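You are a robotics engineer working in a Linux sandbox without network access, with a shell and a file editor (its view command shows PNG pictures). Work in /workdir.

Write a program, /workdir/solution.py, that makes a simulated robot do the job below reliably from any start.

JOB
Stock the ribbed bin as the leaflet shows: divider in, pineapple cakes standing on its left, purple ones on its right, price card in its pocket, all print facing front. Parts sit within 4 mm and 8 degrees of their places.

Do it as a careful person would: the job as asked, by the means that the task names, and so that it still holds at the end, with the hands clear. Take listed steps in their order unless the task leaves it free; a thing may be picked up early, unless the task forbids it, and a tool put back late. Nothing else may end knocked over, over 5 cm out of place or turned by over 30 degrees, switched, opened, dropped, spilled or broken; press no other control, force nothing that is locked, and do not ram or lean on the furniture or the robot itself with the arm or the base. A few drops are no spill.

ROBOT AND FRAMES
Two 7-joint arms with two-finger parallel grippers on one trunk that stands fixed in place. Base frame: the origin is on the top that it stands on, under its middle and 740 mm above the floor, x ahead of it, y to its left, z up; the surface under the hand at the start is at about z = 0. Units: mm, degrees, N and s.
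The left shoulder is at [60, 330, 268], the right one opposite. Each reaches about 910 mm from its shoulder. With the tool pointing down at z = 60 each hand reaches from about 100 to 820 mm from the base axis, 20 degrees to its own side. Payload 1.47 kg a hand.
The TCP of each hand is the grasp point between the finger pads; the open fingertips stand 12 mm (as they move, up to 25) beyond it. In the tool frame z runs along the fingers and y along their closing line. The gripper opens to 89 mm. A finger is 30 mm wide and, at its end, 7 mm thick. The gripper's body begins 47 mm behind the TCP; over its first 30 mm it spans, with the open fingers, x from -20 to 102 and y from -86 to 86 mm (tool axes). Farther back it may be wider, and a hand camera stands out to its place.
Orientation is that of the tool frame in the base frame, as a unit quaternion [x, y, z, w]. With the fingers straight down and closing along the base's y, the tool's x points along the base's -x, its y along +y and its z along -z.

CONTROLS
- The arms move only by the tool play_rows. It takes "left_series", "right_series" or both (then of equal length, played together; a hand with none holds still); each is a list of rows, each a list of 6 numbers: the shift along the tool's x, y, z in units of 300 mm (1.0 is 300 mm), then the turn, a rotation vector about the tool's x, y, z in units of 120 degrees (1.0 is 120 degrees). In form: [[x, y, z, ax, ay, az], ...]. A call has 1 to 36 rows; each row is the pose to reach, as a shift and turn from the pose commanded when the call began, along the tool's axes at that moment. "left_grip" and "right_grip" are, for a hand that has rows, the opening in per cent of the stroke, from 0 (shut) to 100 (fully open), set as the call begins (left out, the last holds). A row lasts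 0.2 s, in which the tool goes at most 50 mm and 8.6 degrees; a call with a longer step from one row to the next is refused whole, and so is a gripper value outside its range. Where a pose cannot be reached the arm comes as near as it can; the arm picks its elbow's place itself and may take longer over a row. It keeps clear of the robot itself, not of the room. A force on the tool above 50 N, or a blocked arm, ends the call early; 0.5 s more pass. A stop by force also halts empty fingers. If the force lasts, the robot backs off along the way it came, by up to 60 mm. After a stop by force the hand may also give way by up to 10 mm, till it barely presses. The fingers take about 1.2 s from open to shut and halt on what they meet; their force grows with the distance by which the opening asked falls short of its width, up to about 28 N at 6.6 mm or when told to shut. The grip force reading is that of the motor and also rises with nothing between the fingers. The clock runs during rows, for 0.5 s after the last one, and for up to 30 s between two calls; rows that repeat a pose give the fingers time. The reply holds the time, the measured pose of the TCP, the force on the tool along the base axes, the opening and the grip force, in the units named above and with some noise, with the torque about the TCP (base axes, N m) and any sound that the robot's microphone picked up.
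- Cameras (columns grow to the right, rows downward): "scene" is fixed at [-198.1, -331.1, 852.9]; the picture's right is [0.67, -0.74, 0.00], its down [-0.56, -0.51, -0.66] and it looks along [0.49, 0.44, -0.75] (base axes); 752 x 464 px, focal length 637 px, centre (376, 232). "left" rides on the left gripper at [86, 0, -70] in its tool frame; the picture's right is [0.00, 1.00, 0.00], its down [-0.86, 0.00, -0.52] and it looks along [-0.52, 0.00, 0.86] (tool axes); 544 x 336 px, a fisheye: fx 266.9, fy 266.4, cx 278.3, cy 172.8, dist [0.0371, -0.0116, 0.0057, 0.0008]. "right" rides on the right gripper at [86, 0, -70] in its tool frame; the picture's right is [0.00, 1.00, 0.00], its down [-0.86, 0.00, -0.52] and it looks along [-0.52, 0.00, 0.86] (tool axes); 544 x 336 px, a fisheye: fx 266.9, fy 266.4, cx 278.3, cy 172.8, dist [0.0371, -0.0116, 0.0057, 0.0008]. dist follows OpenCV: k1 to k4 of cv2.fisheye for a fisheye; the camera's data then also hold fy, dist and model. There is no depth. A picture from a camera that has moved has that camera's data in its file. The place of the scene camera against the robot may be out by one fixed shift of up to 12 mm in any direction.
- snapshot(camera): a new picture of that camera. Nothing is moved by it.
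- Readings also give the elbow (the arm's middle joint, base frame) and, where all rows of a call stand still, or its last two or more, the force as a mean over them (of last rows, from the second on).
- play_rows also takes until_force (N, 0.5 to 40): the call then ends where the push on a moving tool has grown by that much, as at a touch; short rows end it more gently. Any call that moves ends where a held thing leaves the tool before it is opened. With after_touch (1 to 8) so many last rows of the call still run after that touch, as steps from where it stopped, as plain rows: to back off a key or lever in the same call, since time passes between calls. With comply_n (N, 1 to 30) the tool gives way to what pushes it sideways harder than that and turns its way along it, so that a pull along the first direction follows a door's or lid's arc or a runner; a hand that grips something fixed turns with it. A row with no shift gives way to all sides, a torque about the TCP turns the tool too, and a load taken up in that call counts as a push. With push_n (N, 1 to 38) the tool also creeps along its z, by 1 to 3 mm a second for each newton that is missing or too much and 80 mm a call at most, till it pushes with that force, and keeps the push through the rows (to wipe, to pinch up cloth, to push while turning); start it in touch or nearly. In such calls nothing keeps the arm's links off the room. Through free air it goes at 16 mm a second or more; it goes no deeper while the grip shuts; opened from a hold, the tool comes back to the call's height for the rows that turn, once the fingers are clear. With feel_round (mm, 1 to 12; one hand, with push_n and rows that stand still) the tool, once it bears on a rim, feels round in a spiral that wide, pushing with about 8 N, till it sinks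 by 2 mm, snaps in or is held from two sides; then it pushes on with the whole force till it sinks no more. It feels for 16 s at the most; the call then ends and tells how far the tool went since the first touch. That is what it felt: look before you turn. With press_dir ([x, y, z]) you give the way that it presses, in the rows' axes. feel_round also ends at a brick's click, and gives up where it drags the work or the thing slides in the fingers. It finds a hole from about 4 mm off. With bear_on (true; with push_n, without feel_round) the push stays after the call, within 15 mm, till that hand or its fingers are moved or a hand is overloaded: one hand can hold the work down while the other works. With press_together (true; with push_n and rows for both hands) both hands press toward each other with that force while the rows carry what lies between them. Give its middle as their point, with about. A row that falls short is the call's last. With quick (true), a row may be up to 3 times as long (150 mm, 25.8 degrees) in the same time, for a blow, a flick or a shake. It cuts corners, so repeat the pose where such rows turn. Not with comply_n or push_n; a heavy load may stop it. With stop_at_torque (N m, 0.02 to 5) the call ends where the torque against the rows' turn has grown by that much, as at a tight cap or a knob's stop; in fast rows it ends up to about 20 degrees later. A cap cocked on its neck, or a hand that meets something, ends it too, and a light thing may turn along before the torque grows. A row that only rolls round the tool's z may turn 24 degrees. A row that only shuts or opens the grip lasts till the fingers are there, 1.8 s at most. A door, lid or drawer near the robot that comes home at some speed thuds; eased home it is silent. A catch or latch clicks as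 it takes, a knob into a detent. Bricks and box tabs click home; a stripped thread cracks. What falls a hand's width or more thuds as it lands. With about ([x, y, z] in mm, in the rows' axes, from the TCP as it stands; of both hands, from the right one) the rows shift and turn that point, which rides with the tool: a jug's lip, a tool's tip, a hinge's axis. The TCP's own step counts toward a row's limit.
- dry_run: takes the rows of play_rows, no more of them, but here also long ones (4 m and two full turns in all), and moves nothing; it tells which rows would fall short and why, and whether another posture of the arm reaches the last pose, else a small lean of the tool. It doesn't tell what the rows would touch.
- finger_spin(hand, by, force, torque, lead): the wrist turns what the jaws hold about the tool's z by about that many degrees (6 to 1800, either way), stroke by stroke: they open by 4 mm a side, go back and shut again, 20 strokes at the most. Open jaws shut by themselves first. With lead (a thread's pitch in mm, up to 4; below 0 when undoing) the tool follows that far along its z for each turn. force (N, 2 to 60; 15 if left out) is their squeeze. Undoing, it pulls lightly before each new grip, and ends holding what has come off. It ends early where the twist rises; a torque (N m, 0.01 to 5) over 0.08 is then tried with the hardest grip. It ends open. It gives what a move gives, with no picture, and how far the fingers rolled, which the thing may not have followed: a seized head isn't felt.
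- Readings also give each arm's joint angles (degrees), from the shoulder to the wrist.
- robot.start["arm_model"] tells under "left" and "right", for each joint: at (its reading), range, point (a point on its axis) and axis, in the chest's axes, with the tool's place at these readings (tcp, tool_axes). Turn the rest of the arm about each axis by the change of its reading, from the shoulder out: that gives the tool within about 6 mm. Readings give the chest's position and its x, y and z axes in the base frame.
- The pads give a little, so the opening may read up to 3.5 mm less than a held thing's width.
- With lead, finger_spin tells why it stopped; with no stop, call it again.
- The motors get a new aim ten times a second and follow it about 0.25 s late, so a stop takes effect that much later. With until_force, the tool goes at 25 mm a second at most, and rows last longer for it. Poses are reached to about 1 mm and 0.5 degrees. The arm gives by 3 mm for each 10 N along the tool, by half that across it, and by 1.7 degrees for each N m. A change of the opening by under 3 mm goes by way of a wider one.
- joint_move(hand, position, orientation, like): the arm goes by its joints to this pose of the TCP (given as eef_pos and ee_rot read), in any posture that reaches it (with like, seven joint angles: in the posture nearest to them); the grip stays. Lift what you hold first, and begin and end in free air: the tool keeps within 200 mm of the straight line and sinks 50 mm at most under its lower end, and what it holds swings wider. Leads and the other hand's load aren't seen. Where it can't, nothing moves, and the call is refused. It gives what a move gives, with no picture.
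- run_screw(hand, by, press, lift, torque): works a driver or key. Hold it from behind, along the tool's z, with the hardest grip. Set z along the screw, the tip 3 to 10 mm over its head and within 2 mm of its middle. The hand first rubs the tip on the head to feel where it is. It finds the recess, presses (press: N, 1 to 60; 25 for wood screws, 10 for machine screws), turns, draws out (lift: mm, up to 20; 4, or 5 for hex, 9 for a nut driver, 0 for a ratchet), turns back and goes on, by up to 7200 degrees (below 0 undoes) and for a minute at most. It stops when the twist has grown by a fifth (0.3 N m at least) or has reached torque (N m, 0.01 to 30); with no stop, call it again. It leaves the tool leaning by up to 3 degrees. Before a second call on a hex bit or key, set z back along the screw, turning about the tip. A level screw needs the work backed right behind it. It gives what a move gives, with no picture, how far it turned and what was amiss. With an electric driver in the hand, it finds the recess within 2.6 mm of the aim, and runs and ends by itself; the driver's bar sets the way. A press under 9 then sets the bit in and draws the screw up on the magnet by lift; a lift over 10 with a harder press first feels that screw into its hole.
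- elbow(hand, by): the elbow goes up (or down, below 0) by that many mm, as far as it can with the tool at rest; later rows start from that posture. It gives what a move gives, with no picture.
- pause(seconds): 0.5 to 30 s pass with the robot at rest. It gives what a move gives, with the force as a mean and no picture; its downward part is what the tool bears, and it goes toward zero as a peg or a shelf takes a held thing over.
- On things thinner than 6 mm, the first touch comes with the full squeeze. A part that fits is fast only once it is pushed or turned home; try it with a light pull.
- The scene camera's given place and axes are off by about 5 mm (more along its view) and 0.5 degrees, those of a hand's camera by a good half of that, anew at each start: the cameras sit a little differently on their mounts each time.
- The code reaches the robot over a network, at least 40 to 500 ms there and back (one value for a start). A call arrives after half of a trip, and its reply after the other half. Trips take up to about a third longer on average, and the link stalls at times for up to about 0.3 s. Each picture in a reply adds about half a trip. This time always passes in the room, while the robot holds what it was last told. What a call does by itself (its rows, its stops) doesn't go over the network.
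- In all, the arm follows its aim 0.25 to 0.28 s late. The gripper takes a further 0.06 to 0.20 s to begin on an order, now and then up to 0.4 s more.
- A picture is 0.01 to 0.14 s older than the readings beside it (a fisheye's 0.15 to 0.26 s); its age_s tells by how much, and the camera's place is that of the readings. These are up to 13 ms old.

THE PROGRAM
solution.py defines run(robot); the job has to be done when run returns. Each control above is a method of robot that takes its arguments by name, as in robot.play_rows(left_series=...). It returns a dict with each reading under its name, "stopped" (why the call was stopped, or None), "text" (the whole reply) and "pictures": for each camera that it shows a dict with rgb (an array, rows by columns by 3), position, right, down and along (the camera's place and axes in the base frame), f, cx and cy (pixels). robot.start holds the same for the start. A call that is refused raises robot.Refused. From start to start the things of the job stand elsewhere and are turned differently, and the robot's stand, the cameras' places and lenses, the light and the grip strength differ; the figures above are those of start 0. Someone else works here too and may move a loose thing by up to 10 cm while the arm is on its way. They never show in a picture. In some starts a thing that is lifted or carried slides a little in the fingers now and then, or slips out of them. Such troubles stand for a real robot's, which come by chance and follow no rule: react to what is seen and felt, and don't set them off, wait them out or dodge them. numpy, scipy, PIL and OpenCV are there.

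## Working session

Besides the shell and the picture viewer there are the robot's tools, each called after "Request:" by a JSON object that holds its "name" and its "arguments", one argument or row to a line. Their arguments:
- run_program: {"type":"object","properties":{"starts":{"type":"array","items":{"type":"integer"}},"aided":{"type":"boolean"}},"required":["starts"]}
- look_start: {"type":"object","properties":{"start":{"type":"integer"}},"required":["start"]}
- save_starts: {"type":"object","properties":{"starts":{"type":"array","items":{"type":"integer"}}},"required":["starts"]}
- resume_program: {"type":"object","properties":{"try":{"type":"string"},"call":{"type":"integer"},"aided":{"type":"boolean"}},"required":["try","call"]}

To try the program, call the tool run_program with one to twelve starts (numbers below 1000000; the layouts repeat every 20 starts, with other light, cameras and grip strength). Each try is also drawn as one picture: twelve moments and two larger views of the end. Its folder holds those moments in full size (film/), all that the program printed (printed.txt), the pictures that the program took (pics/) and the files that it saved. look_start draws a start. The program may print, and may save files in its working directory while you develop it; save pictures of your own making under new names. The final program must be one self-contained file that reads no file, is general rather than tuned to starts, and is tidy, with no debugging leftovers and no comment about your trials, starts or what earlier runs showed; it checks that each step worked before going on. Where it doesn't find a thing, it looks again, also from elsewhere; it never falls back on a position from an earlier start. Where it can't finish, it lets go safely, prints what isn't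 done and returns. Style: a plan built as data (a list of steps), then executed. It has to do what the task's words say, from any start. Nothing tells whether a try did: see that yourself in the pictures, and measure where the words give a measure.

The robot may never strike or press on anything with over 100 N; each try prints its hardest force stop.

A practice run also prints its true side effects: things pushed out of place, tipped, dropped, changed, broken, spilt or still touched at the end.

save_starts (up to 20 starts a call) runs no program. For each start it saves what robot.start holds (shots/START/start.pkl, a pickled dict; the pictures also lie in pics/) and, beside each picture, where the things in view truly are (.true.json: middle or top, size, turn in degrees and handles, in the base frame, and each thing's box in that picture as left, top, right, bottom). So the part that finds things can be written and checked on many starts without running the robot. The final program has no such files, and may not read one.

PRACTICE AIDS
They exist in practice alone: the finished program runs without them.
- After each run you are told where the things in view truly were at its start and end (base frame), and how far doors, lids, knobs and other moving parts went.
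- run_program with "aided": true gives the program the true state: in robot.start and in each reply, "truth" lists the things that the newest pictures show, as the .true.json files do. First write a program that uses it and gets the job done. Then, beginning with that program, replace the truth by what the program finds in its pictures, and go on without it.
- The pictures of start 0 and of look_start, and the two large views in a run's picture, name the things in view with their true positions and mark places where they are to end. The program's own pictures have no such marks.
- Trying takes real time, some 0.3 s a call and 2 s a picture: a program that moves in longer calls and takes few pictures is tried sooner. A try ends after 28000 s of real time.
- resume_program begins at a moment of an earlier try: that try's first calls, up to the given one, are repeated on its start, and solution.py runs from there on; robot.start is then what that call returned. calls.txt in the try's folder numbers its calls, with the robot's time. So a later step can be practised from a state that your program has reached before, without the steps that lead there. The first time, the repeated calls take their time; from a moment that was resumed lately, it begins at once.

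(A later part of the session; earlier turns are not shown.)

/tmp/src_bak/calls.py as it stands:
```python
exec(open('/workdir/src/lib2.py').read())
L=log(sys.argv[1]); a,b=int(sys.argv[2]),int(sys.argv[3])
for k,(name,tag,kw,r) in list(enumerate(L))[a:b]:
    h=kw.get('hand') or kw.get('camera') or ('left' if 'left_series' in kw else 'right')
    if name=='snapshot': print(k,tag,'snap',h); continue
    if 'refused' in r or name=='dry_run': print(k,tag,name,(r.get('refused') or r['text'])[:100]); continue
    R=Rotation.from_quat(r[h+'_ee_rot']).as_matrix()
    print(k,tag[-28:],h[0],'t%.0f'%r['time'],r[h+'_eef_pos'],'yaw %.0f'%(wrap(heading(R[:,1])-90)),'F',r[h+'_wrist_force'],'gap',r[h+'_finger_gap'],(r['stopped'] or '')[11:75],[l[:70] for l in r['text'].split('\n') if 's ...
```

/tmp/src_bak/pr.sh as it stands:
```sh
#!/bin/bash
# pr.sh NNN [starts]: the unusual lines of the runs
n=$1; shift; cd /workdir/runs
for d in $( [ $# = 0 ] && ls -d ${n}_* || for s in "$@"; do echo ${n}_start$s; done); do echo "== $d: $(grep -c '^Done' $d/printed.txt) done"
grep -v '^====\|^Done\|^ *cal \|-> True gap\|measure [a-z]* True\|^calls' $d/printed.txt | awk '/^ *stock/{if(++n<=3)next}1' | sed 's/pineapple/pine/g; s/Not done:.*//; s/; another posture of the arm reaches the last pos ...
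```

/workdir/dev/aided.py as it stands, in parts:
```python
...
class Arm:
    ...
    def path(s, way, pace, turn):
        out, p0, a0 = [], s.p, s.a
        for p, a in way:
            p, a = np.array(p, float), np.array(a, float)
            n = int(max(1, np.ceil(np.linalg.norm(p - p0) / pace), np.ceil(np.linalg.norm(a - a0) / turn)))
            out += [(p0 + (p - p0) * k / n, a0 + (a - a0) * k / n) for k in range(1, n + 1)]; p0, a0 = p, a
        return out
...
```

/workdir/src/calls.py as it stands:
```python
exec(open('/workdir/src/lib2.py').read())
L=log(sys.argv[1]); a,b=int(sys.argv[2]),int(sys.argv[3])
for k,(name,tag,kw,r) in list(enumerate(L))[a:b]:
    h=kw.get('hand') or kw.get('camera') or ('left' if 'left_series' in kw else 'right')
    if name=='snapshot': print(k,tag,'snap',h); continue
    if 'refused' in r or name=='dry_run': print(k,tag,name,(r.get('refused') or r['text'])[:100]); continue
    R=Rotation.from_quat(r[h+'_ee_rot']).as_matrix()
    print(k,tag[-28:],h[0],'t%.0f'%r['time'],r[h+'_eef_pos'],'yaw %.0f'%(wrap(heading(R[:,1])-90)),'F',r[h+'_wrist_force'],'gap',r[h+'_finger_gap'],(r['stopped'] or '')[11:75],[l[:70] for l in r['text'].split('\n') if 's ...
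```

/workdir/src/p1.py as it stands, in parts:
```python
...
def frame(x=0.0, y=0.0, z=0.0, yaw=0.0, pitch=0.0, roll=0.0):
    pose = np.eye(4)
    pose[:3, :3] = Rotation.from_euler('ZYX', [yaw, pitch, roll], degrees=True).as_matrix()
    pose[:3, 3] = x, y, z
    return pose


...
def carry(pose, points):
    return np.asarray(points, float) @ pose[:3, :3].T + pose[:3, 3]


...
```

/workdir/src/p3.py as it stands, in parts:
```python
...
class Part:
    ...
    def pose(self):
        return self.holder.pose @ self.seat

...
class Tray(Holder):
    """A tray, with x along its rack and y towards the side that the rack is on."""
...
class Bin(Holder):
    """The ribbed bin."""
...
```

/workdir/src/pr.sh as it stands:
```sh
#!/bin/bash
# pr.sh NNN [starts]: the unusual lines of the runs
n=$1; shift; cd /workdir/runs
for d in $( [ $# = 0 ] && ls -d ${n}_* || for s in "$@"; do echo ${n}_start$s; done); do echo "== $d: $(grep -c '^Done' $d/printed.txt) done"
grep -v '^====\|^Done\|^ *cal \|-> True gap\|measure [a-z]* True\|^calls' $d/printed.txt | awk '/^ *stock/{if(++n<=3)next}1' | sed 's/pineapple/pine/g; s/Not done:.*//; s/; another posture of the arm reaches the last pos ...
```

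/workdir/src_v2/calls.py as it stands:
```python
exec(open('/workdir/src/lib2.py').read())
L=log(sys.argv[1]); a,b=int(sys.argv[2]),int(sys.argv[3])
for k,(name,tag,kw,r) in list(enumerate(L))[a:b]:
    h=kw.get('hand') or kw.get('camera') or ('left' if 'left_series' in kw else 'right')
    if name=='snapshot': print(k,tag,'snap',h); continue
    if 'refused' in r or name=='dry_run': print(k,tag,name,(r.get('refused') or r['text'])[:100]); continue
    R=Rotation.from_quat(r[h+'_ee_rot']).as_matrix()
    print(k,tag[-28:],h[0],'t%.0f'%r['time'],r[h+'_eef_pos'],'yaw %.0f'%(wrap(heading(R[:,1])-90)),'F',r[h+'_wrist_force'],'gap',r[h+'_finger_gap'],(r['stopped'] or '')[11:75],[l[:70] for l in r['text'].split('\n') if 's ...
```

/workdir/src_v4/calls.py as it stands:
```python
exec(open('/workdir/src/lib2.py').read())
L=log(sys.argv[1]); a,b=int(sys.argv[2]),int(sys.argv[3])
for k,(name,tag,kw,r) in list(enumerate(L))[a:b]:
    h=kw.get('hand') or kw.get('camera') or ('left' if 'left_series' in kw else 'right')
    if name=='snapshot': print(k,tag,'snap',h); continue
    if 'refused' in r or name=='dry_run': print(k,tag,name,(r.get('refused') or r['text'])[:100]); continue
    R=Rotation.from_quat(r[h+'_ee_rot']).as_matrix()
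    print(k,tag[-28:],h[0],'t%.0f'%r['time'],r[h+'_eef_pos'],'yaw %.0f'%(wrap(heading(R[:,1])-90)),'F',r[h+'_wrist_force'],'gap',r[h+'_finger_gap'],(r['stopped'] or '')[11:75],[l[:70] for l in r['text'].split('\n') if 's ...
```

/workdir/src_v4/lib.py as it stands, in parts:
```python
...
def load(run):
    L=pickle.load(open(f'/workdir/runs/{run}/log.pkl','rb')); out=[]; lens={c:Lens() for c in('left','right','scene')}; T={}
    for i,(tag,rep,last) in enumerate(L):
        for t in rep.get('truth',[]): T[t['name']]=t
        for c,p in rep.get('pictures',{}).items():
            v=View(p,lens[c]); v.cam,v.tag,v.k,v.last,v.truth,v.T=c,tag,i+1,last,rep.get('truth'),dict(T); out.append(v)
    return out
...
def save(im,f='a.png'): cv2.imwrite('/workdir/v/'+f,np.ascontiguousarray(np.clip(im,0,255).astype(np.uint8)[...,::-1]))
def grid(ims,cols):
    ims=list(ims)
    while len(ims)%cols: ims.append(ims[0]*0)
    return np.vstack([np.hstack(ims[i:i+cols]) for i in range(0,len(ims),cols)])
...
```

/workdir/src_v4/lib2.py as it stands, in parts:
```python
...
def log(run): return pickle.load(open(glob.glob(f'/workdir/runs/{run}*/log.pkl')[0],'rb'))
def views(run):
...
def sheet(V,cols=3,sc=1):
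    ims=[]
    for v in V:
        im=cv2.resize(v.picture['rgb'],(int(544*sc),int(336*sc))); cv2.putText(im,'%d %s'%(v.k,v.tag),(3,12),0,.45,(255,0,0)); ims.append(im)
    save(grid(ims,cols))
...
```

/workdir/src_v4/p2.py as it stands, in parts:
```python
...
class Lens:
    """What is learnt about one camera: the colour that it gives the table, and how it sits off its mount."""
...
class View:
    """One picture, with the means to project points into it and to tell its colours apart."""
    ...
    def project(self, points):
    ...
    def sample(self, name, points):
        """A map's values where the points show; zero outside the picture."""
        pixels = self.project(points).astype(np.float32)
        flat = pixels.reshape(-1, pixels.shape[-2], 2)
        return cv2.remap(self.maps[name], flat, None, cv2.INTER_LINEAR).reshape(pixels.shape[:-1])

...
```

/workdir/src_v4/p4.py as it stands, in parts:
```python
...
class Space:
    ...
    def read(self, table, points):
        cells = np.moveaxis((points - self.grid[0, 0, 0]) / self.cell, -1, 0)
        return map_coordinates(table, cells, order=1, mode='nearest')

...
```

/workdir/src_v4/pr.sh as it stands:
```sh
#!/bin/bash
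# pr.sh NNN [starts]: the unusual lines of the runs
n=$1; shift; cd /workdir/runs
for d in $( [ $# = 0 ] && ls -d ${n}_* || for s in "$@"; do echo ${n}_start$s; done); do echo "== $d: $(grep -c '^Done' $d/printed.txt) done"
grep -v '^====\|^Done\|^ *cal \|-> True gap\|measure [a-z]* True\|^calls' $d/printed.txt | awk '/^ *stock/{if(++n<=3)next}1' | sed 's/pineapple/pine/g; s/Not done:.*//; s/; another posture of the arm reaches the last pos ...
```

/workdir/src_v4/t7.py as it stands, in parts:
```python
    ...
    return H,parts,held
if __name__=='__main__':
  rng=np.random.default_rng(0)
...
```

Request:
{"name": "run_program", "arguments": {
  "starts": [624,628,638,641,646,649],
  "aided": true
}}

```text
start 624: the program ran to its end; ended at 1106 s after 649 calls; force stops 0; side effects: none; picture: runs/027_start624/film.png
truly, at the start (base frame, mm): ribbed cake bin middle [351.0, 138.0, 53.0], turned -99.0 degrees; bin divider middle [371.0, 493.0, 52.0], turned -87.0 degrees; sleeved price card middle [374.0, -194.0, 37.0], turned 179.0 degrees; purple yam cake pack middle [288.0, 388.0, 45.0], turned -87.0 degrees; pineapple cake pack middle [332.0, 390.0, 45.0], turned -87.0 degrees; pineapple cake pack middle [376.0, 392.0, 45.0], turned 93.0 degrees; purple yam cake pack middle [420.0, 395.0, 45.0], turned -87.0 degrees; pineapple cake pack middle [464.0, 397.0, 45.0], turned -87.0 degrees; purple yam cake pack middle [287.0, -93.0, 45.0], turned 89.0 degrees; pineapple cake pack middle [331.0, -94.0, 45.0], turned -91.0 degrees; purple yam cake pack middle [375.0, -94.0, 45.0], turned -91.0 degrees; pineapple cake pack middle [419.0, -95.0, 45.0], turned -91.0 degrees; purple yam cake pack middle [463.0, -95.0, 45.0], turned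 -91.0 degrees; cake display leaflet middle [626.0, 140.0, 133.0], turned -90.0 degrees; blue cake tray middle [375.0, -129.0, 23.0], turned -91.0 degrees; brown cake tray middle [374.0, 427.0, 23.0], turned -87.0 degrees
truly, at the end (base frame, mm): ribbed cake bin middle [356.0, 137.0, 53.0], turned -99.0 degrees; bin divider middle [361.0, 137.0, 48.0], turned -99.0 degrees; sleeved price card middle [374.0, -194.0, 37.0], turned 179.0 degrees; purple yam cake pack middle [312.0, 90.0, 41.0], turned -99.0 degrees; pineapple cake pack middle [418.0, 182.0, 41.0], turned -99.0 degrees; pineapple cake pack middle [373.0, 189.0, 41.0], turned -99.0 degrees; purple yam cake pack middle [417.0, 434.0, 45.0], turned -87.0 degrees; pineapple cake pack middle [331.0, 194.0, 41.0], turned -99.0 degrees; purple yam cake pack middle [444.0, 69.0, 41.0], turned -99.0 degrees; pineapple cake pack middle [286.0, 201.0, 41.0], turned -99.0 degrees; purple yam cake pack middle [400.0, 75.0, 41.0], turned -99.0 degrees; pineapple cake pack middle [461.0, 175.0, 41.0], turned -99.0 degrees; purple yam cake pack middle [357.0, 82.0, 41.0], turned -99.0 degrees; brown cake tray middle [374.0, 428.0, 23.0], turned -87.0 degrees; blue cake tray middle [375.0, -129.0, 23.0], turned -91.0 degrees
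.0, -180.0]
    stock brown tray [374.0, 428.3, 0.0, -177.1]: pu'(-44,47.8|9.3)
Stopped: the purple does not go in. Not done: purple cake in slot 1 from the front; price card in its pocket
calls 650
=========================================================================================================================================================================================================================================================================================================================================================================================================================================================================================================================================================================================================================================================================================================================================================================================================================================================================================================================================================================================================================================================================================================================================================================================================================================================================================================================================================================================================================================================================================================================================================================================================================================================================================================================================================================================================================================================================================================================================================================================================================================================================================================================================================================================================================================================================================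===================================================================================================

start 628: the program ran to its end; ended at 772 s after 507 calls; force stops 0; side effects: none; picture: runs/027_start628/film.png
truly, at the start (base frame, mm): ribbed cake bin middle [331.0, 164.0, 53.0], turned -95.0 degrees; bin divider middle [370.0, 529.0, 52.0], turned -86.0 degrees; sleeved price card middle [385.0, -145.0, 37.0], turned -180.0 degrees; purple yam cake pack middle [289.0, 422.0, 45.0], turned -86.0 degrees; pineapple cake pack middle [333.0, 425.0, 45.0], turned -86.0 degrees; pineapple cake pack middle [376.0, 428.0, 45.0], turned 94.0 degrees; purple yam cake pack middle [420.0, 431.0, 45.0], turned -86.0 degrees; pineapple cake pack middle [464.0, 434.0, 45.0], turned -86.0 degrees; purple yam cake pack middle [297.0, -45.0, 45.0], turned 90.0 degrees; pineapple cake pack middle [341.0, -45.0, 45.0], turned -90.0 degrees; purple yam cake pack middle [385.0, -45.0, 45.0], turned -90.0 degrees; pineapple cake pack middle [429.0, -45.0, 45.0], turned -90.0 degrees; purple yam cake pack middle [473.0, -45.0, 45.0], turned -90.0 degrees; brown cake tray middle [374.0, 463.0, 23.0], turned -86.0 degrees; blue cake tray middle [385.0, -80.0, 23.0], turned -90.0 degrees; cake display leaflet middle [626.0, 190.0, 133.0], turned -90.0 degrees
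truly, at the end (base frame, mm): ribbed cake bin middle [331.0, 165.0, 53.0], turned -96.0 degrees; bin divider middle [337.0, 165.0, 48.0], turned -96.0 degrees; sleeved price card middle [201.0, 178.0, 65.0], turned -96.0 degrees; purple yam cake pack middle [292.0, 116.0, 41.0], turned -96.0 degrees; pineapple cake pack middle [303.0, 222.0, 41.0], turned -96.0 degrees; pineapple cake pack middle [257.0, 228.0, 41.0], turned -96.0 degrees; purple yam cake pack middle [336.0, 112.0, 41.0], turned -96.0 degrees; pineapple cake pack middle [347.0, 218.0, 41.0], turned -96.0 degrees; purple yam cake pack middle [423.0, 103.0, 41.0], turned -96.0 degrees; pineapple cake pack middle [434.0, 209.0, 41.0], turned -96.0 degrees; purple yam cake pack middle [379.0, 106.0, 41.0], turned -96.0 degrees; pineapple cake pack middle [390.0, 214.0, 41.0], turned -96.0 degrees; purple yam cake pack middle [246.0, 120.0, 41.0], turned -96.0 degrees; brown cake tray middle [373.0, 463.0, 23.0], turned -86.0 degrees
.0|4.7) pi(44,54.0|3.4) pu(-88,-54.0|2.8) ca(-139,0.0|2.8) pi(0,54.0|6.0) pu(0,-52.5|6.1) pi(-88,54.0|10.4) pu(-44,-54.0|3.5) di(-4,0.0|0.0) pi(-44,54.0|4.0)
Done: price card in its pocket
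calls 508
============================================================================================================================================================================================================================================================================================================================================================================================================================================================================================================================================================================================================================================================================================================================================================================================================================================================================================================================================================================================================================================================================================================================================================================================================================================================================================================================================================================================================================================================================================================================================================================================================================================================================================================================================================================================================================================================================================================================================================================================================================================================================================================================================================================================================================================================================================================================================================================================

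start 638: the program ran to its end; ended at 615 s after 345 calls; force stops 0; side effects: none; picture: runs/027_start638/film.png
truly, at the start (base frame, mm): ribbed cake bin middle [338.0, 152.0, 53.0], turned 108.0 degrees; bin divider middle [382.0, 486.0, 52.0], turned -92.0 degrees; sleeved price card middle [385.0, -195.0, 37.0], turned -180.0 degrees; purple yam cake pack middle [291.0, 389.0, 45.0], turned -92.0 degrees; pineapple cake pack middle [335.0, 387.0, 45.0], turned -92.0 degrees; pineapple cake pack middle [379.0, 386.0, 45.0], turned 88.0 degrees; purple yam cake pack middle [423.0, 384.0, 45.0], turned -92.0 degrees; pineapple cake pack middle [467.0, 382.0, 45.0], turned -92.0 degrees; purple yam cake pack middle [297.0, -95.0, 45.0], turned 90.0 degrees; pineapple cake pack middle [341.0, -95.0, 45.0], turned -90.0 degrees; purple yam cake pack middle [385.0, -95.0, 45.0], turned -90.0 degrees; pineapple cake pack middle [429.0, -95.0, 45.0], turned -90.0 degrees; purple yam cake pack middle [473.0, -95.0, 45.0], turned -90.0 degrees; brown cake tray middle [380.0, 421.0, 23.0], turned -92.0 degrees; cake display leaflet middle [626.0, 140.0, 133.0], turned -90.0 degrees; blue cake tray middle [385.0, -130.0, 23.0], turned -90.0 degrees
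truly, at the end (base frame, mm): ribbed cake bin middle [325.0, 149.0, 53.0], turned 107.0 degrees; bin divider middle [320.0, 148.0, 48.0], turned -73.0 degrees; sleeved price card middle [447.0, 196.0, 76.0], turned 108.0 degrees; purple yam cake pack middle [299.0, 197.0, 41.0], turned 107.0 degrees; pineapple cake pack middle [290.0, 81.0, 41.0], turned 107.0 degrees; pineapple cake pack middle [331.0, 96.0, 41.0], turned 107.0 degrees; purple yam cake pack middle [216.0, 171.0, 41.0], turned 107.0 degrees; pineapple cake pack middle [374.0, 107.0, 41.0], turned 107.0 degrees; purple yam cake pack middle [341.0, 210.0, 41.0], turned 107.0 degrees; pineapple cake pack middle [416.0, 121.0, 41.0], turned 107.0 degrees; purple yam cake pack middle [385.0, 225.0, 41.0], turned 107.0 degrees; pineapple cake pack middle [248.0, 69.0, 41.0], turned 107.0 degrees; purple yam cake pack middle [257.0, 185.0, 41.0], turned 107.0 degrees; brown cake tray middle [380.0, 421.0, 23.0], turned -92.0 degrees; blue cake tray middle [385.0, -129.0, 23.0], turned -90.0 degrees
,-54.0|1.9) pi(88,54.0|1.5) pu(44,-54.0|1.9) pi(-44,54.0|1.9) pu(88,-54.0|2.1) pi(0,54.0|2.9) pi(44,54.0|1.5) pu(0,-54.0|2.5) di(-4,0.0|0.0) ca(-139,0.0|0.9)
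Done: price card in its pocket
calls 346
============================================================================================================================================================================================================================================================================================================================================================================================================================================================================================================================================================================================================================================================================================================================================================================================================================================================================================================================================================================================================================================================================================================================================================================================================================================================================================================================================================================================================================================================================================================================================================================================================================================================================================================================================================================================================================================================================================================================================================================================================================================================================================================================================================================================================================================================================================================================================================================================

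start 641: the program ran to its end; ended at 761 s after 506 calls; force stops 0; side effects: none; picture: runs/027_start641/film.png
truly, at the start (base frame, mm): ribbed cake bin middle [356.0, 127.0, 53.0], turned -95.0 degrees; bin divider middle [382.0, 504.0, 52.0], turned -93.0 degrees; sleeved price card middle [385.0, -195.0, 37.0], turned -180.0 degrees; purple yam cake pack middle [289.0, 407.0, 45.0], turned -93.0 degrees; pineapple cake pack middle [333.0, 405.0, 45.0], turned -93.0 degrees; pineapple cake pack middle [377.0, 403.0, 45.0], turned 87.0 degrees; purple yam cake pack middle [421.0, 401.0, 45.0], turned -93.0 degrees; pineapple cake pack middle [465.0, 399.0, 45.0], turned -93.0 degrees; purple yam cake pack middle [297.0, -95.0, 45.0], turned 90.0 degrees; pineapple cake pack middle [341.0, -95.0, 45.0], turned -90.0 degrees; purple yam cake pack middle [385.0, -95.0, 45.0], turned -90.0 degrees; pineapple cake pack middle [429.0, -95.0, 45.0], turned -90.0 degrees; purple yam cake pack middle [473.0, -95.0, 45.0], turned -90.0 degrees; brown cake tray middle [379.0, 438.0, 23.0], turned -93.0 degrees; blue cake tray middle [385.0, -130.0, 23.0], turned -90.0 degrees; cake display leaflet middle [626.0, 140.0, 133.0], turned -90.0 degrees
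truly, at the end (base frame, mm): ribbed cake bin middle [361.0, 126.0, 53.0], turned -95.0 degrees; bin divider middle [366.0, 126.0, 48.0], turned -95.0 degrees; sleeved price card middle [231.0, 136.0, 65.0], turned -95.0 degrees; purple yam cake pack middle [322.0, 74.0, 41.0], turned -95.0 degrees; pineapple cake pack middle [375.0, 178.0, 41.0], turned -95.0 degrees; pineapple cake pack middle [331.0, 182.0, 41.0], turned -95.0 degrees; purple yam cake pack middle [278.0, 77.0, 41.0], turned -95.0 degrees; pineapple cake pack middle [286.0, 185.0, 41.0], turned -95.0 degrees; purple yam cake pack middle [452.0, 65.0, 41.0], turned -95.0 degrees; pineapple cake pack middle [463.0, 172.0, 41.0], turned -95.0 degrees; purple yam cake pack middle [366.0, 69.0, 41.0], turned -95.0 degrees; pineapple cake pack middle [419.0, 175.0, 41.0], turned -95.0 degrees; purple yam cake pack middle [409.0, 68.0, 41.0], turned -95.0 degrees; brown cake tray middle [379.0, 438.0, 23.0], turned -93.0 degrees; blue cake tray middle [385.0, -130.0, 23.0], turned -90.0 degrees
.8|3.1) pi(44,54.0|3.4) pi(-88,54.0|5.8) pu(-88,-54.0|5.1) pi(-44,54.0|5.3) pi(0,54.0|5.1) pu(-44,-54.0|3.7) di(-4,0.0|0.0) pu(44,-52.2|1.5) ca(-139,0.0|1.6)
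Done: price card in its pocket
calls 507
============================================================================================================================================================================================================================================================================================================================================================================================================================================================================================================================================================================================================================================================================================================================================================================================================================================================================================================================================================================================================================================================================================================================================================================================================================================================================================================================================================================================================================================================================================================================================================================================================================================================================================================================================================================================================================================================================================================================================================================================================================================================================================================================================================================================================================================================================================================================================================================================

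start 646: the program ran to its end; ended at 994 s after 664 calls; force stops 0; side effects: none; picture: runs/027_start646/film.png
truly, at the start (base frame, mm): ribbed cake bin middle [347.0, 150.0, 53.0], turned -82.0 degrees; bin divider middle [377.0, 486.0, 52.0], turned -90.0 degrees; sleeved price card middle [376.0, -190.0, 37.0], turned 178.0 degrees; purple yam cake pack middle [288.0, 385.0, 45.0], turned -90.0 degrees; pineapple cake pack middle [332.0, 385.0, 45.0], turned -90.0 degrees; pineapple cake pack middle [376.0, 385.0, 45.0], turned 90.0 degrees; purple yam cake pack middle [420.0, 385.0, 45.0], turned -90.0 degrees; pineapple cake pack middle [464.0, 385.0, 45.0], turned -90.0 degrees; purple yam cake pack middle [291.0, -88.0, 45.0], turned 88.0 degrees; pineapple cake pack middle [335.0, -89.0, 45.0], turned -92.0 degrees; purple yam cake pack middle [379.0, -90.0, 45.0], turned -92.0 degrees; pineapple cake pack middle [423.0, -91.0, 45.0], turned -92.0 degrees; purple yam cake pack middle [467.0, -93.0, 45.0], turned -92.0 degrees; brown cake tray middle [377.0, 420.0, 23.0], turned -90.0 degrees; cake display leaflet middle [634.0, 130.0, 133.0], turned -89.0 degrees; blue cake tray middle [378.0, -125.0, 23.0], turned -92.0 degrees
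truly, at the end (base frame, mm): ribbed cake bin middle [351.0, 150.0, 53.0], turned -82.0 degrees; bin divider middle [356.0, 152.0, 48.0], turned -82.0 degrees; sleeved price card middle [221.0, 131.0, 65.0], turned -82.0 degrees; purple yam cake pack middle [368.0, 98.0, 41.0], turned -82.0 degrees; pineapple cake pack middle [309.0, 198.0, 41.0], turned -82.0 degrees; pineapple cake pack middle [352.0, 204.0, 41.0], turned -82.0 degrees; purple yam cake pack middle [325.0, 93.0, 41.0], turned -82.0 degrees; pineapple cake pack middle [396.0, 211.0, 41.0], turned -82.0 degrees; purple yam cake pack middle [455.0, 111.0, 41.0], turned -82.0 degrees; pineapple cake pack middle [264.0, 191.0, 41.0], turned -82.0 degrees; purple yam cake pack middle [411.0, 105.0, 41.0], turned -82.0 degrees; pineapple cake pack middle [440.0, 218.0, 41.0], turned -82.0 degrees; purple yam cake pack middle [279.0, 86.0, 41.0], turned -82.0 degrees; brown cake tray middle [377.0, 420.0, 23.0], turned -90.0 degrees; blue cake tray middle [378.0, -124.0, 23.0], turned -92.0 degrees
54.0|5.5) pi(88,54.0|4.8) ca(-139,0.0|3.7) pi(44,54.0|4.7) pi(0,54.0|8.4) pi(-44,54.0|5.8) pu(0,-54.0|6.7) di(-4,0.0|0.0) pu(-44,-54.0|1.8) pu(-88,-54.0|1.9)
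Done: price card in its pocket
calls 665
============================================================================================================================================================================================================================================================================================================================================================================================================================================================================================================================================================================================================================================================================================================================================================================================================================================================================================================================================================================================================================================================================================================================================================================================================================================================================================================================================================================================================================================================================================================================================================================================================================================================================================================================================================================================================================================================================================================================================================================================================================================================================================================================================================================================================================================================================================================================================================================================

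start 649: the program ran to its end; ended at 643 s after 444 calls; force stops 0; side effects: none; picture: runs/027_start649/film.png
truly, at the start (base frame, mm): ribbed cake bin middle [294.0, 181.0, 53.0], turned -77.0 degrees; bin divider middle [323.0, 527.0, 52.0], turned -89.0 degrees; sleeved price card middle [335.0, -145.0, 37.0], turned -180.0 degrees; purple yam cake pack middle [238.0, 424.0, 45.0], turned -89.0 degrees; pineapple cake pack middle [282.0, 425.0, 45.0], turned -89.0 degrees; pineapple cake pack middle [326.0, 426.0, 45.0], turned 91.0 degrees; purple yam cake pack middle [370.0, 427.0, 45.0], turned -89.0 degrees; pineapple cake pack middle [414.0, 429.0, 45.0], turned -89.0 degrees; purple yam cake pack middle [247.0, -45.0, 45.0], turned 90.0 degrees; pineapple cake pack middle [291.0, -45.0, 45.0], turned -90.0 degrees; purple yam cake pack middle [335.0, -45.0, 45.0], turned -90.0 degrees; pineapple cake pack middle [379.0, -45.0, 45.0], turned -90.0 degrees; purple yam cake pack middle [423.0, -45.0, 45.0], turned -90.0 degrees; cake display leaflet middle [576.0, 190.0, 133.0], turned -90.0 degrees; brown cake tray middle [325.0, 461.0, 23.0], turned -89.0 degrees; blue cake tray middle [335.0, -80.0, 23.0], turned -90.0 degrees
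truly, at the end (base frame, mm): ribbed cake bin middle [297.0, 180.0, 53.0], turned -77.0 degrees; bin divider middle [301.0, 181.0, 48.0], turned -77.0 degrees; sleeved price card middle [169.0, 149.0, 65.0], turned -77.0 degrees; purple yam cake pack middle [362.0, 139.0, 41.0], turned -77.0 degrees; pineapple cake pack middle [380.0, 255.0, 41.0], turned -77.0 degrees; pineapple cake pack middle [294.0, 234.0, 41.0], turned -77.0 degrees; purple yam cake pack middle [319.0, 129.0, 41.0], turned -77.0 degrees; pineapple cake pack middle [251.0, 225.0, 41.0], turned -77.0 degrees; purple yam cake pack middle [404.0, 149.0, 41.0], turned -77.0 degrees; pineapple cake pack middle [337.0, 244.0, 41.0], turned -77.0 degrees; purple yam cake pack middle [232.0, 109.0, 41.0], turned -77.0 degrees; pineapple cake pack middle [207.0, 214.0, 41.0], turned -77.0 degrees; purple yam cake pack middle [276.0, 119.0, 41.0], turned -77.0 degrees; brown cake tray middle [325.0, 461.0, 23.0], turned -89.0 degrees
54.0|4.1) pi(-88,54.0|4.6) pu(-44,-54.0|3.3) ca(-139,0.0|3.7) pi(-44,54.0|4.5) pu(0,-54.0|3.0) pi(0,54.0|6.4) pi(88,54.0|3.4) pu(44,-54.0|2.3) di(-4,0.0|0.0)
Done: price card in its pocket
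calls 445
============================================================================================================================================================================================================================================================================================================================================================================================================================================================================================================================================================================================================================================================================================================================================================================================================================================================================================================================================================================================================================================================================================================================================================================================================================================================================================================================================================================================================================================================================================================================================================================================================================================================================================================================================================================================================================================================================================================================================================================================================================================================================================================================================================================================================================================================================================================================================================================================
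```

```bash
cd /workdir/src; W=190 ./pr.sh 027 624 638 | cut -c1-190; python calls.py 027_start638 315 346 | cut -c1-170 | grep -v 'look.move\|snap\|dry_run'
```

```text
== 027_start624: 10 done
 DROP divider
 The divider slipped out of the fingers.
 stock bin [363.4, 135.6, 0.0, -9.4]: di(-4,0.0|0.0)
 FAKE SLIDE pine 4.7
 FAKE SLIDE pine 5.1
 The pine did not go in and is put back.
 stock bin [363.9, 135.6, 0.0, -9.4]: pi(88,54.0|2.5) di(-4,0.0|0.0)
 #213 pick.can_reach left: row 1 (row 1: the arm would meet the robot's body; short by 69.0 mm and 50.0 degrees +ap)
 FAKE MOVE blue tray [-13.  -2.] 0
 LOST SIGHT of blue tray
 measure pine False [-44.0, 45.0, 45.0, 0.0]
 LOST SIGHT of blue tray
 LOST SIGHT of blue tray
 stock blue tray [375.2, -129.4, 0.0, -0.9]: pu'(-88,35.0|1.7) pi(-44,45.0|2.1) pu(0,35.0|2.7) pu(88,35.0|1.9) ca(-0,-65.0|2.1)
 FAKE MOVE bin [43. -7.] 0
 The pine did not go in and is put back.
 stock bin [363.7, 135.9, 0.0, -9.4]: pi(88,54.0|2.5) pi(-44,52.0|2.9) pi(0,54.0|5.3) pi(44,54.0|2.0) di(-4,0.0|0.0)
 FAKE MOVE blue tray [ 95. -19.] 0
 LOST SIGHT of blue tray
 measure purple False [88.0, 35.0, 45.0, 0.0]
 LOST SIGHT of blue tray
 LOST SIGHT of blue tray
 stock blue tray [375.2, -129.5, 0.0, -0.8]: pu(88,35.0|2.8) ca(0,-65.0|3.1)
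 FAKE SLIDE purple 7.1
 The purple did not go in and is put back.
 measure purple False [-44.0, 35.0, 45.0, -180.0]
 stock brown tray [374.3, 428.4, 0.0, -177.2]: pu'(-44,35.0|2.5) pu'(88,35.0|2.7)
 stock bin [364.4, 137.3, 0.0, -9.3]: pu(88,-54.0|2.6) pi(-88,54.0|3.3) pu(44,-54.0|3.6) pi(88,54.0|2.7) pu(0,-54.0|4.2) pi(-44,52.0|3.8) pi(0,54.0|7.0) pi(44,54.0|2.4) di(-4,0.0|0.0)
 The purple did not go in and is put back.
 measure purple False [-44.0, 47.8, 45.0, -180.0]
 stock brown tray [374.2, 428.5, 0.0, -177.2]: pu'(-44,47.8|3.2) pu'(88,35.0|3.7)
 stock bin [364.1, 137.3, 0.0, -9.4]: pu(88,-54.0|3.5) pi(-88,54.0|4.5) pu(44,-54.0|4.6) pi(88,54.0|2.9) pu(0,-54.0|5.6) pi(-44,52.0|4.7) pi(0,54.0|8.7) pi(44,54.0|2.8) di(-4,0.0|0.0)
 measure purple False [-44.0, 47.8, 45.0, -180.0]
 stock brown tray [374.3, 428.2, 0.0, -177.2]: pu'(-44,47.8|3.9) pu'(88,35.0|4.7)
 measure purple False [-44.0, 47.8, 45.0, -180.0]
 stock brown tray [374.3, 428.3, 0.0, -177.1]: pu'(-44,47.8|4.6)
 measure purple False [-44.0, 47.8, 45.0, -180.0]
 stock brown tray [374.2, 428.4, 0.0, -177.2]: pu'(-44,47.8|5.3)
 measure purple False [-44.0, 47.8, 45.0, -180.0]
 stock brown tray [374.1, 428.4, 0.0, -177.2]: pu'(-44,47.8|5.9)
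 measure purple False [-44.0, 47.8, 45.0, -180.0]
 stock brown tray [374.2, 428.4, 0.0, -177.2]: pu'(-44,47.8|6.6)
 measure purple False [-44.0, 47.8, 45.0, -180.0]
 stock brown tray [374.0, 428.2, 0.0, -177.2]: pu'(-44,47.8|7.3)
 measure purple False [-44.0, 47.8, 45.0, -180.0]
 stock brown tray [374.4, 428.2, 0.0, -177.2]: pu'(-44,47.8|8.0)
 measure purple False [-44.0, 47.8, 45.0, -180.0]
 stock brown tray [374.2, 428.2, 0.0, -177.2]: pu'(-44,47.8|8.7)
 measure purple False [-44.0, 47.8, 45.0, -180.0]
 stock brown tray [374.0, 428.3, 0.0, -177.1]: pu'(-44,47.8|9.3)
 Stopped: the purple does not go in. 
== 027_start638: 12 done
 FAKE SLIDE divider 6.9
 LOST SIGHT of bin
 LOST SIGHT of bin
 #82 pick.can_reach right: row 1 (row 1: the arm would meet the robot's body; short by 126.0 mm and 77.0 degrees +ap)
 #215 pick.can_reach right: row 1 (row 1: the arm would meet the robot's body; short by 192.0 mm and 85.0 degrees +ap)
 FAKE SLIDE purple -5.4
 #287 pick.can_reach right: row 1 (row 1: the arm would meet the robot's body; short by 179.0 mm and 86.0 degrees +ap)
 DROP card
 The card slipped out of the fingers.
 stock blue tray [383.9, -130.5, 0.0, 0.1]: ca(0,-65.0|0.3)
 stock bin [316.0, 146.8, 0.0, -162.5]: pu(-44,-54.0|1.7) pi(-88,54.0|2.0) pu(-88,-54.0|1.9) pi(88,54.0|1.5) pu(44,-54.0|1.9) pi(-44,54.0|1.9) pu(88,-54.0|2.1) pi(0,54.0|2.9) pi(44,54.0|1.5)
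317 count.study.look_from.travel r t564 [450.6, -94.2, 199.8] yaw -90 F [-1.5, 0.2, -0.1] gap 88.0  
320 _hover.hover.travel r t569 [361.9, -195.0, 184.7] yaw -180 F [-0.2, 0.0, -0.5] gap 88.0  
325 pick.move r t574 [362.8, -193.4, 104.3] yaw -180 F [0.4, 0.0, -0.3] gap 18.0  
326 pick.move r t577 [362.0, -193.8, 63.6] yaw -180 F [0.4, 0.5, 0.8] gap 18.0  
327 pick.grip.move r t578 [362.0, -194.1, 63.7] yaw -180 F [0.4, -1.9, -0.3] gap 1.6  
328 _place.place.bring.rise.move r t581 [362.6, -193.2, 185.3] yaw -180 F [-0.2, 0.2, -0.7] gap 1.6  
329 _place.place.bring.travel r t584 [442.7, 210.2, 184.3] yaw 108 F [0.1, 0.0, -0.5] gap 1.6  
332 _place.place.move r t588 [442.3, 210.8, 177.6] yaw 107 F [-0.8, -0.2, -0.1] gap 1.6  
333 _place.place.lower.move r t592 [442.4, 210.6, 95.6] yaw 107 F [-0.2, -0.7, 0.9] gap 1.6 row 19 (right hand): the force on the tool changed by as much as 
334 _place.place.lower.grip.move r t594 [441.4, 210.3, 95.7] yaw 107 F [0.1, -0.8, 0.4] gap 12.1  
335 _place.place.lower.rise.move r t596 [442.8, 210.6, 183.6] yaw 107 F [0.1, -0.3, 0.4] gap 12.1  
336 eview.study.look_from.travel r t601 [379.4, 167.9, 200.4] yaw -73 F [0.3, -0.3, -0.3] gap 12.1  
339 eview.study.look_from.travel r t605 [252.9, 128.4, 199.5] yaw -72 F [0.1, -0.6, -0.2] gap 88.4  
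342 review.recount.rise.move r t609 [253.5, 128.9, 199.7] yaw -72 F [-1.0, -0.4, 0.8] gap 88.4  
343 withdraw.rise.move r t610 [253.5, 128.9, 199.7] yaw -72 F [-1.0, 0.1, -1.0] gap 88.4  
344 withdraw.travel r t613 [369.4, -449.7, 270.0] yaw 160 F [-0.3, -0.5, -0.1] gap 88.4  
345 withdraw.rise.move l t615 [310.1, 560.2, 269.7] yaw -140 F [0.5, -0.2, 0.4] gap 33.9  
```

```bash
cd /workdir/src; W=120 ./pr.sh 027 628 641 646 649 | grep -v '^ stock'
```

```text
== 027_start628: 12 done
 FAKE SLIDE divider 4.5
 FAKE MOVE bin [ 3. 71.] 0
 #115 _place.place.bring.rise.move t=178 at [331.6, 425.8, 191.8] STOP stopped in row 9 (left hand): the held thing left
 The pine slipped out of the fingers.
 sight 4 views [330, 424, 48] n[0.99, 0.06, -0.09] top[0.09, -0.03, 1.0] score 2074
 slotted in brown tray
 LOST SIGHT of bin
 FAKE MOVE brown tray [-80. -55.] -1
 LOST SIGHT of brown tray
 measure pine False [0.0, 35.0, 45.0, 0.0]
 LOST SIGHT of brown tray
 LOST SIGHT of brown tray
 #187 _place.place.bring.rise.move t=286 at [331.2, 424.1, 183.0] STOP stopped in row 8 (left hand): the held thing left
 The pine slipped out of the fingers.
 sight 4 views [330, 425, 48] n[0.99, 0.06, -0.11] top[0.11, -0.03, 0.99] score 2074
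 slotted in brown tray
 #229 pick.can_reach left: row 1 (row 1: the arm would meet the robot's body; short by 80.0 mm and 53.0 degrees +ap)
 FAKE MOVE blue tray [-26.  37.] 0
 LOST SIGHT of blue tray
 measure purple False [-88.0, 35.0, 45.0, -180.0]
 LOST SIGHT of blue tray
 LOST SIGHT of blue tray
 FAKE SLIDE purple -4.5
 FAKE MOVE bin [44. -4.] 0
 The purple did not go in and is put back.
 FAKE SLIDE purple -6.6
 The purple did not go in and is put back.
 FAKE SLIDE card 3.1
== 027_start641: 13 done
 DROP divider
 The divider slipped out of the fingers.
 FAKE SLIDE pine -6.0
 The pine did not go in and is put back.
 #209 pick.can_reach left: row 1 (row 1: the arm would meet the robot's body; short by 81.0 mm and 57.0 degrees +ap)
 FAKE MOVE brown tray [  9. -66.] -11
 LOST SIGHT of brown tray
 measure pine False [-88.0, 35.0, 45.0, -180.0]
 LOST SIGHT of brown tray
 LOST SIGHT of brown tray
 FAKE SLIDE pine 4.8
 FAKE MOVE bin [-44.   4.] 0
 FAKE MOVE bin [44. -4.] 0
 The purple did not go in and is put back.
 FAKE MOVE blue tray [-11.   6.] 0
 LOST SIGHT of blue tray
 measure purple False [0.0, 35.0, 45.0, 0.0]
 LOST SIGHT of blue tray
 LOST SIGHT of blue tray
 FAKE MOVE brown tray [-4. 12.] -8
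 LOST SIGHT of brown tray
 measure purple False [-44.0, 35.0, 45.0, -180.0]
 LOST SIGHT of brown tray
 LOST SIGHT of brown tray
 DROP card
 The card slipped out of the fingers.
== 027_start646: 12 done
 #52 _place.rise.move t=76 at [375.4, 485.7, 177.6] STOP stopped in row 9 (left hand): the held thing left the tool; the
 DROP divider
 The divider slipped out of the fingers.
 FAKE SLIDE pine 4.7
 FAKE SLIDE pine 5.1
 The pine did not go in and is put back.
 FAKE MOVE blue tray [-13.  -2.] 0
 LOST SIGHT of blue tray
 measure pine False [-44.0, 44.8, 45.0, 0.0]
 LOST SIGHT of blue tray
 LOST SIGHT of blue tray
 FAKE MOVE bin [44.  6.] 0
 The pine did not go in and is put back.
 FAKE MOVE brown tray [ 95. -19.] 0
 LOST SIGHT of brown tray
 measure purple False [-44.0, 35.0, 45.0, -180.0]
 LOST SIGHT of brown tray
 LOST SIGHT of brown tray
 FAKE SLIDE purple 7.1
 The purple did not go in and is put back.
 measure purple False [-44.0, 35.0, 45.0, -180.0]
 The purple did not go in and is put back.
 measure purple False [-44.0, 47.8, 45.0, -180.0]
 sight 4 views [423, 430, 45] n[1.0, -0.05, 0.05] top[-0.05, -0.0, 1.0] score 944
 sight 4 views [421, 430, 45] n[1.0, -0.0, -0.05] top[0.05, -0.01, 1.0] score 1383
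 choices rooms [8.1, 8.1, 6.8, 6.8, 12.8, 6.0] at[0, 0, 30] z[0.0, 0.0, -1.0] y[-1.0, 0.0, 0.0] x[-0.0, -1.0, -0.0]
 #511 get.take.approach.can_reach left: row 1, 2, 3 (row 1: joint 2, 7 at its end; short by 2.0 mm and 15.0 degrees +ap)
 take left [422.8, 429.3, 74.9, 89.8] tilt 3 gap 56 -> gap 30.1 t=774
 sight 3 views [320, -14, 256] n[0.02, 0.36, -0.93] top[-0.01, 0.93, 0.36] score 2578
 inspect at[0, -1, 35] z[0.0, 0.01, -1.0] y[-1.0, 0.0, 0.0] x[-0.0, -1.0, -0.01]
 stood in brown tray t=808
 #582 _place.place.bring.rise.move t=874 at [466.4, -94.3, 182.5] STOP stopped in row 8 (right hand): the held thing lef
 The purple slipped out of the fingers.
 sight 4 views [467, -90, 46] n[1.0, -0.02, -0.07] top[0.07, -0.02, 1.0] score 1743
 slotted in blue tray
 FAKE MOVE bin [ 42. -71.] -20
 LOST SIGHT of bin
== 027_start649: 12 done
 FAKE MOVE brown tray [17. 67.] 0
 LOST SIGHT of brown tray
 measure divider False [0.1, -66.0, 52.0, -90.0]
 LOST SIGHT of brown tray
 LOST SIGHT of brown tray
 FAKE SLIDE divider 6.8
 FAKE MOVE bin [-93.  12.] 12
 LOST SIGHT of bin
 FAKE MOVE blue tray [-13. -25.] 0
 LOST SIGHT of blue tray
 measure pine False [-44.0, 35.0, 45.0, 0.0]
 LOST SIGHT of blue tray
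 LOST SIGHT of blue tray
 FAKE MOVE bin [16. 66.] -17
 LOST SIGHT of bin
 FAKE MOVE bin [43.  9.] 0
 The purple did not go in and is put back.
 FAKE SLIDE purple 4.8
 FAKE MOVE blue tray [-33. -89.] 0
 LOST SIGHT of blue tray
 measure purple False [88.0, 35.0, 45.0, 0.0]
 LOST SIGHT of blue tray
 LOST SIGHT of blue tray
 FAKE SLIDE purple -6.8
 #417 pick.can_reach right: row 1 (row 1: joint 1 at its end; short by 32.0 mm and 11.0 degrees +ap)
 FAKE SLIDE card -3.0
```

```bash
cd /workdir/src; cat > t42.py <<'E'
exec(open('/workdir/src/lib2.py').read())
V=views('027_start638')
for v in V:
    if v.truth and v.k>300: print(v.k,v.tag[-25:],[[x for k,x in t.items() if k not in('box','size','name','boxes')][:3] for t in v.truth if 'card' in t['name']])
sheet([v for v in V if v.k>312][-6:])
E
python t42.py | cut -c1-200
```

```text
303 _hover.hover.look [[[385.0, -195.0, 37.0], -180.0, 2]]
316 ount.study.look_from.look [[[376.0, -197.0, 46.0], -179.0, 14]]
319 ount.study.look_from.look [[[376.0, -197.0, 46.0], -179.0, 14]]
322 _hover.hover.look [[[376.0, -197.0, 46.0], -179.0, 14]]
331 _place.place.bring.look [[[447.0, 197.0, 168.0], 107.0, 14]]
338 view.study.look_from.look [[[447.0, 196.0, 76.0], 108.0, 17]]
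341 view.study.look_from.look [[[447.0, 196.0, 76.0], 108.0, 17]]
```

View /workdir/v/a.png

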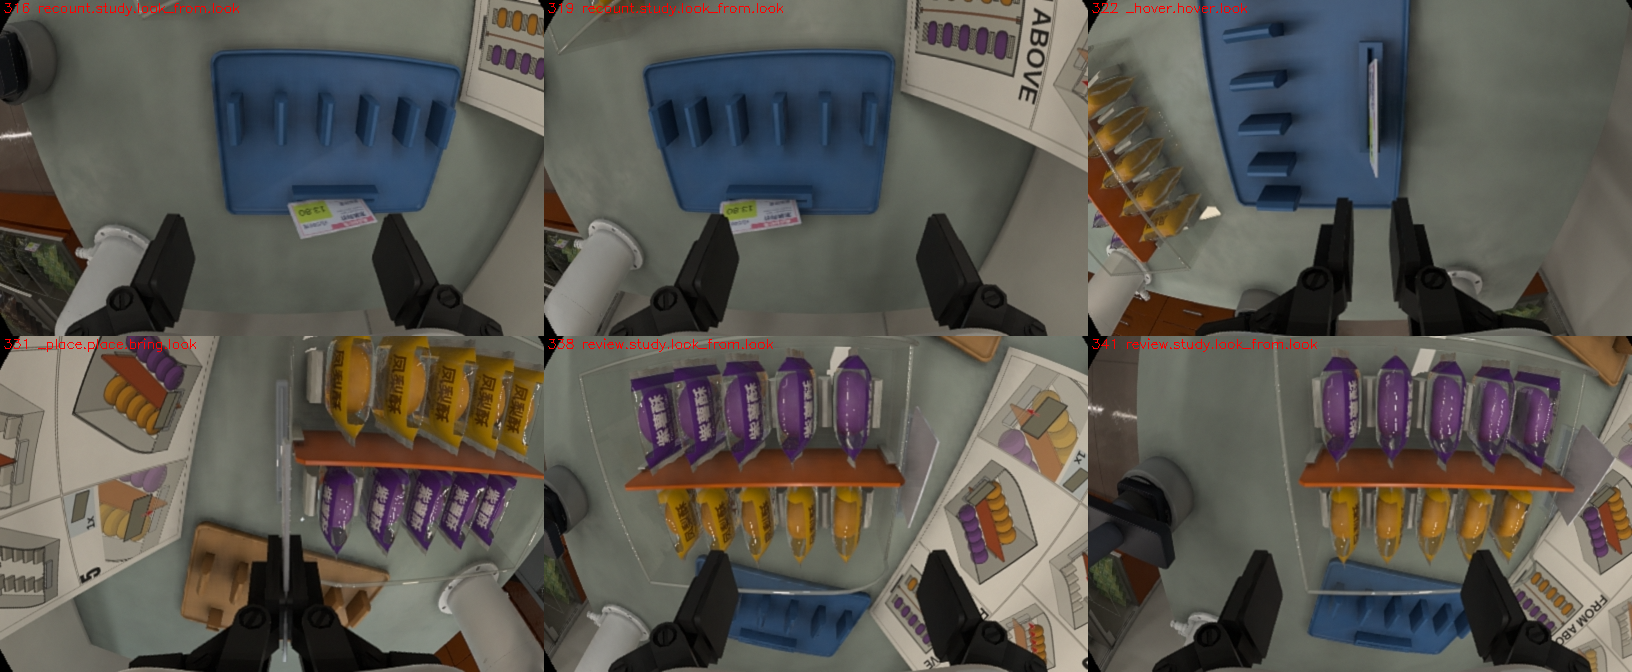

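```bash
cd /workdir/src; cat > mkcard.py <<'E'
exec(open('/workdir/src/lib2.py').read())
import os
# card cases: pairs of study views with holder pose from the printed stock lines
cases=[]
for d in sorted(glob.glob('/workdir/runs/02[3-7]_*')):
    run=os.path.basename(d)
    if not os.path.exists(d+'/log.pkl'): continue
    try: V=views(run)
    except Exception as e: print(run,e); continue
    S=[v for v in V if 'study' in v.tag and 'locate' not in v.tag]
    for a,b in zip(S,S[1:]):
        if b.k-a.k!=3 or not b.truth: continue
        T=b.T
        card=next((t for n,t in T.items() if 'card' in n),None)
        if not card or not any('card' in t['name'] for t in (a.truth or [])+b.truth): continue
        vals=[x for k,x in card.items() if k not in('box','size','name','boxes')]
        mid=np.array(vals[0]); spot=(a.pose[:2,3]+b.pose[:2,3])/2
        for hn,key in(('bin','ribbed cake bin'),('blue','blue cake tray')):
            if key not in T: continue
            hv=[x for k,x in T[key].items() if k not in('box','size','name','boxes')]
            P=frame(*hv[0][:2],0,hv[1]+90)
            if hn=='bin': P=P@frame(8.5)
            seat=Bin.pocket if hn=='bin' else Tray.stands[0]['card']
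            tcp=(np.array(a.last[a.cam+'_eef_pos'])+b.last[b.cam+'_eef_pos'])/2
            if np.linalg.norm((P@seat)[:3,3]-mid)<25 and np.linalg.norm(tcp[:2]-P[:2,3])<70:
                cases.append(dict(run=run,k=a.k,holder=hn,P=P,truth=vals[:3],views=[(v.picture,v.lens.table,np.array(v.lens.mount)) for v in(a,b)]))
    print(run,len(cases),end='; ',flush=True)
pickle.dump(cases,open('/workdir/dev/cards.pkl','wb'))
E
python mkcard.py 2>&1 | tail -3
```

```text
023_start510 2; 023_start511 4; 023_start512 6; 023_start513 7; 023_start514 9; 023_start515 12; 023_start516 14; 023_start517 16; 023_start518 18; 023_start519 21; 024_start402 24; 024_start406 25; 024_start409 30; 024_start410 31; 024_start411 33; 024_start413 38; 025_start600 39; 025_start603 40; 025_start607 41; 025_start612 42; 025_start617 43; 026_start621 46; 026_start624 50; 026_start628 51; 026_start633 56; 026_start638 57; 027_start624 61; 027_start628 64; 027_start638 67; 027_start641 72; 027_start646 77; 027_start649 83; 
```

```bash
cd /workdir/src; cat > t43.py <<'E'
exec(open('/workdir/src/lib2.py').read())
C=pickle.load(open('/workdir/dev/cards.pkl','rb'))
def vs(c): return [View(p,Lens(t,m,True)) for p,t,m in c['views']]
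def seat(c): return c['P']@(Bin.pocket if c['holder']=='bin' else Tray.stands[0]['card'])
if __name__=='__main__':
    sel=[c for c in C if c['holder']=='bin'][::2]+[c for c in C if c['truth'][2]>5]+[c for c in C if c['holder']!='bin'][::16]
    y,z=np.meshgrid(np.arange(-70,70,1.),np.arange(55,-35,-1.)); ims=[]
    for c in sel:
        row=[]
        for v in vs(c):
            pts=carry(seat(c),np.dstack([0*y,y,z])); px=v.project(pts).astype(np.float32)
            row.append(cv2.remap(v.picture['rgb'],px,None,cv2.INTER_LINEAR))
            row.append(np.dstack([np.uint8(v.sample('card',pts)*255)]*3))
        im=np.hstack(row).copy(); cv2.putText(im,c['run'][-3:]+c['holder'],(2,10),0,.4,(255,0,0)); ims.append(im)
    save(grid(ims,3)); print(len(sel))
E
python t43.py
```

```text
16
```

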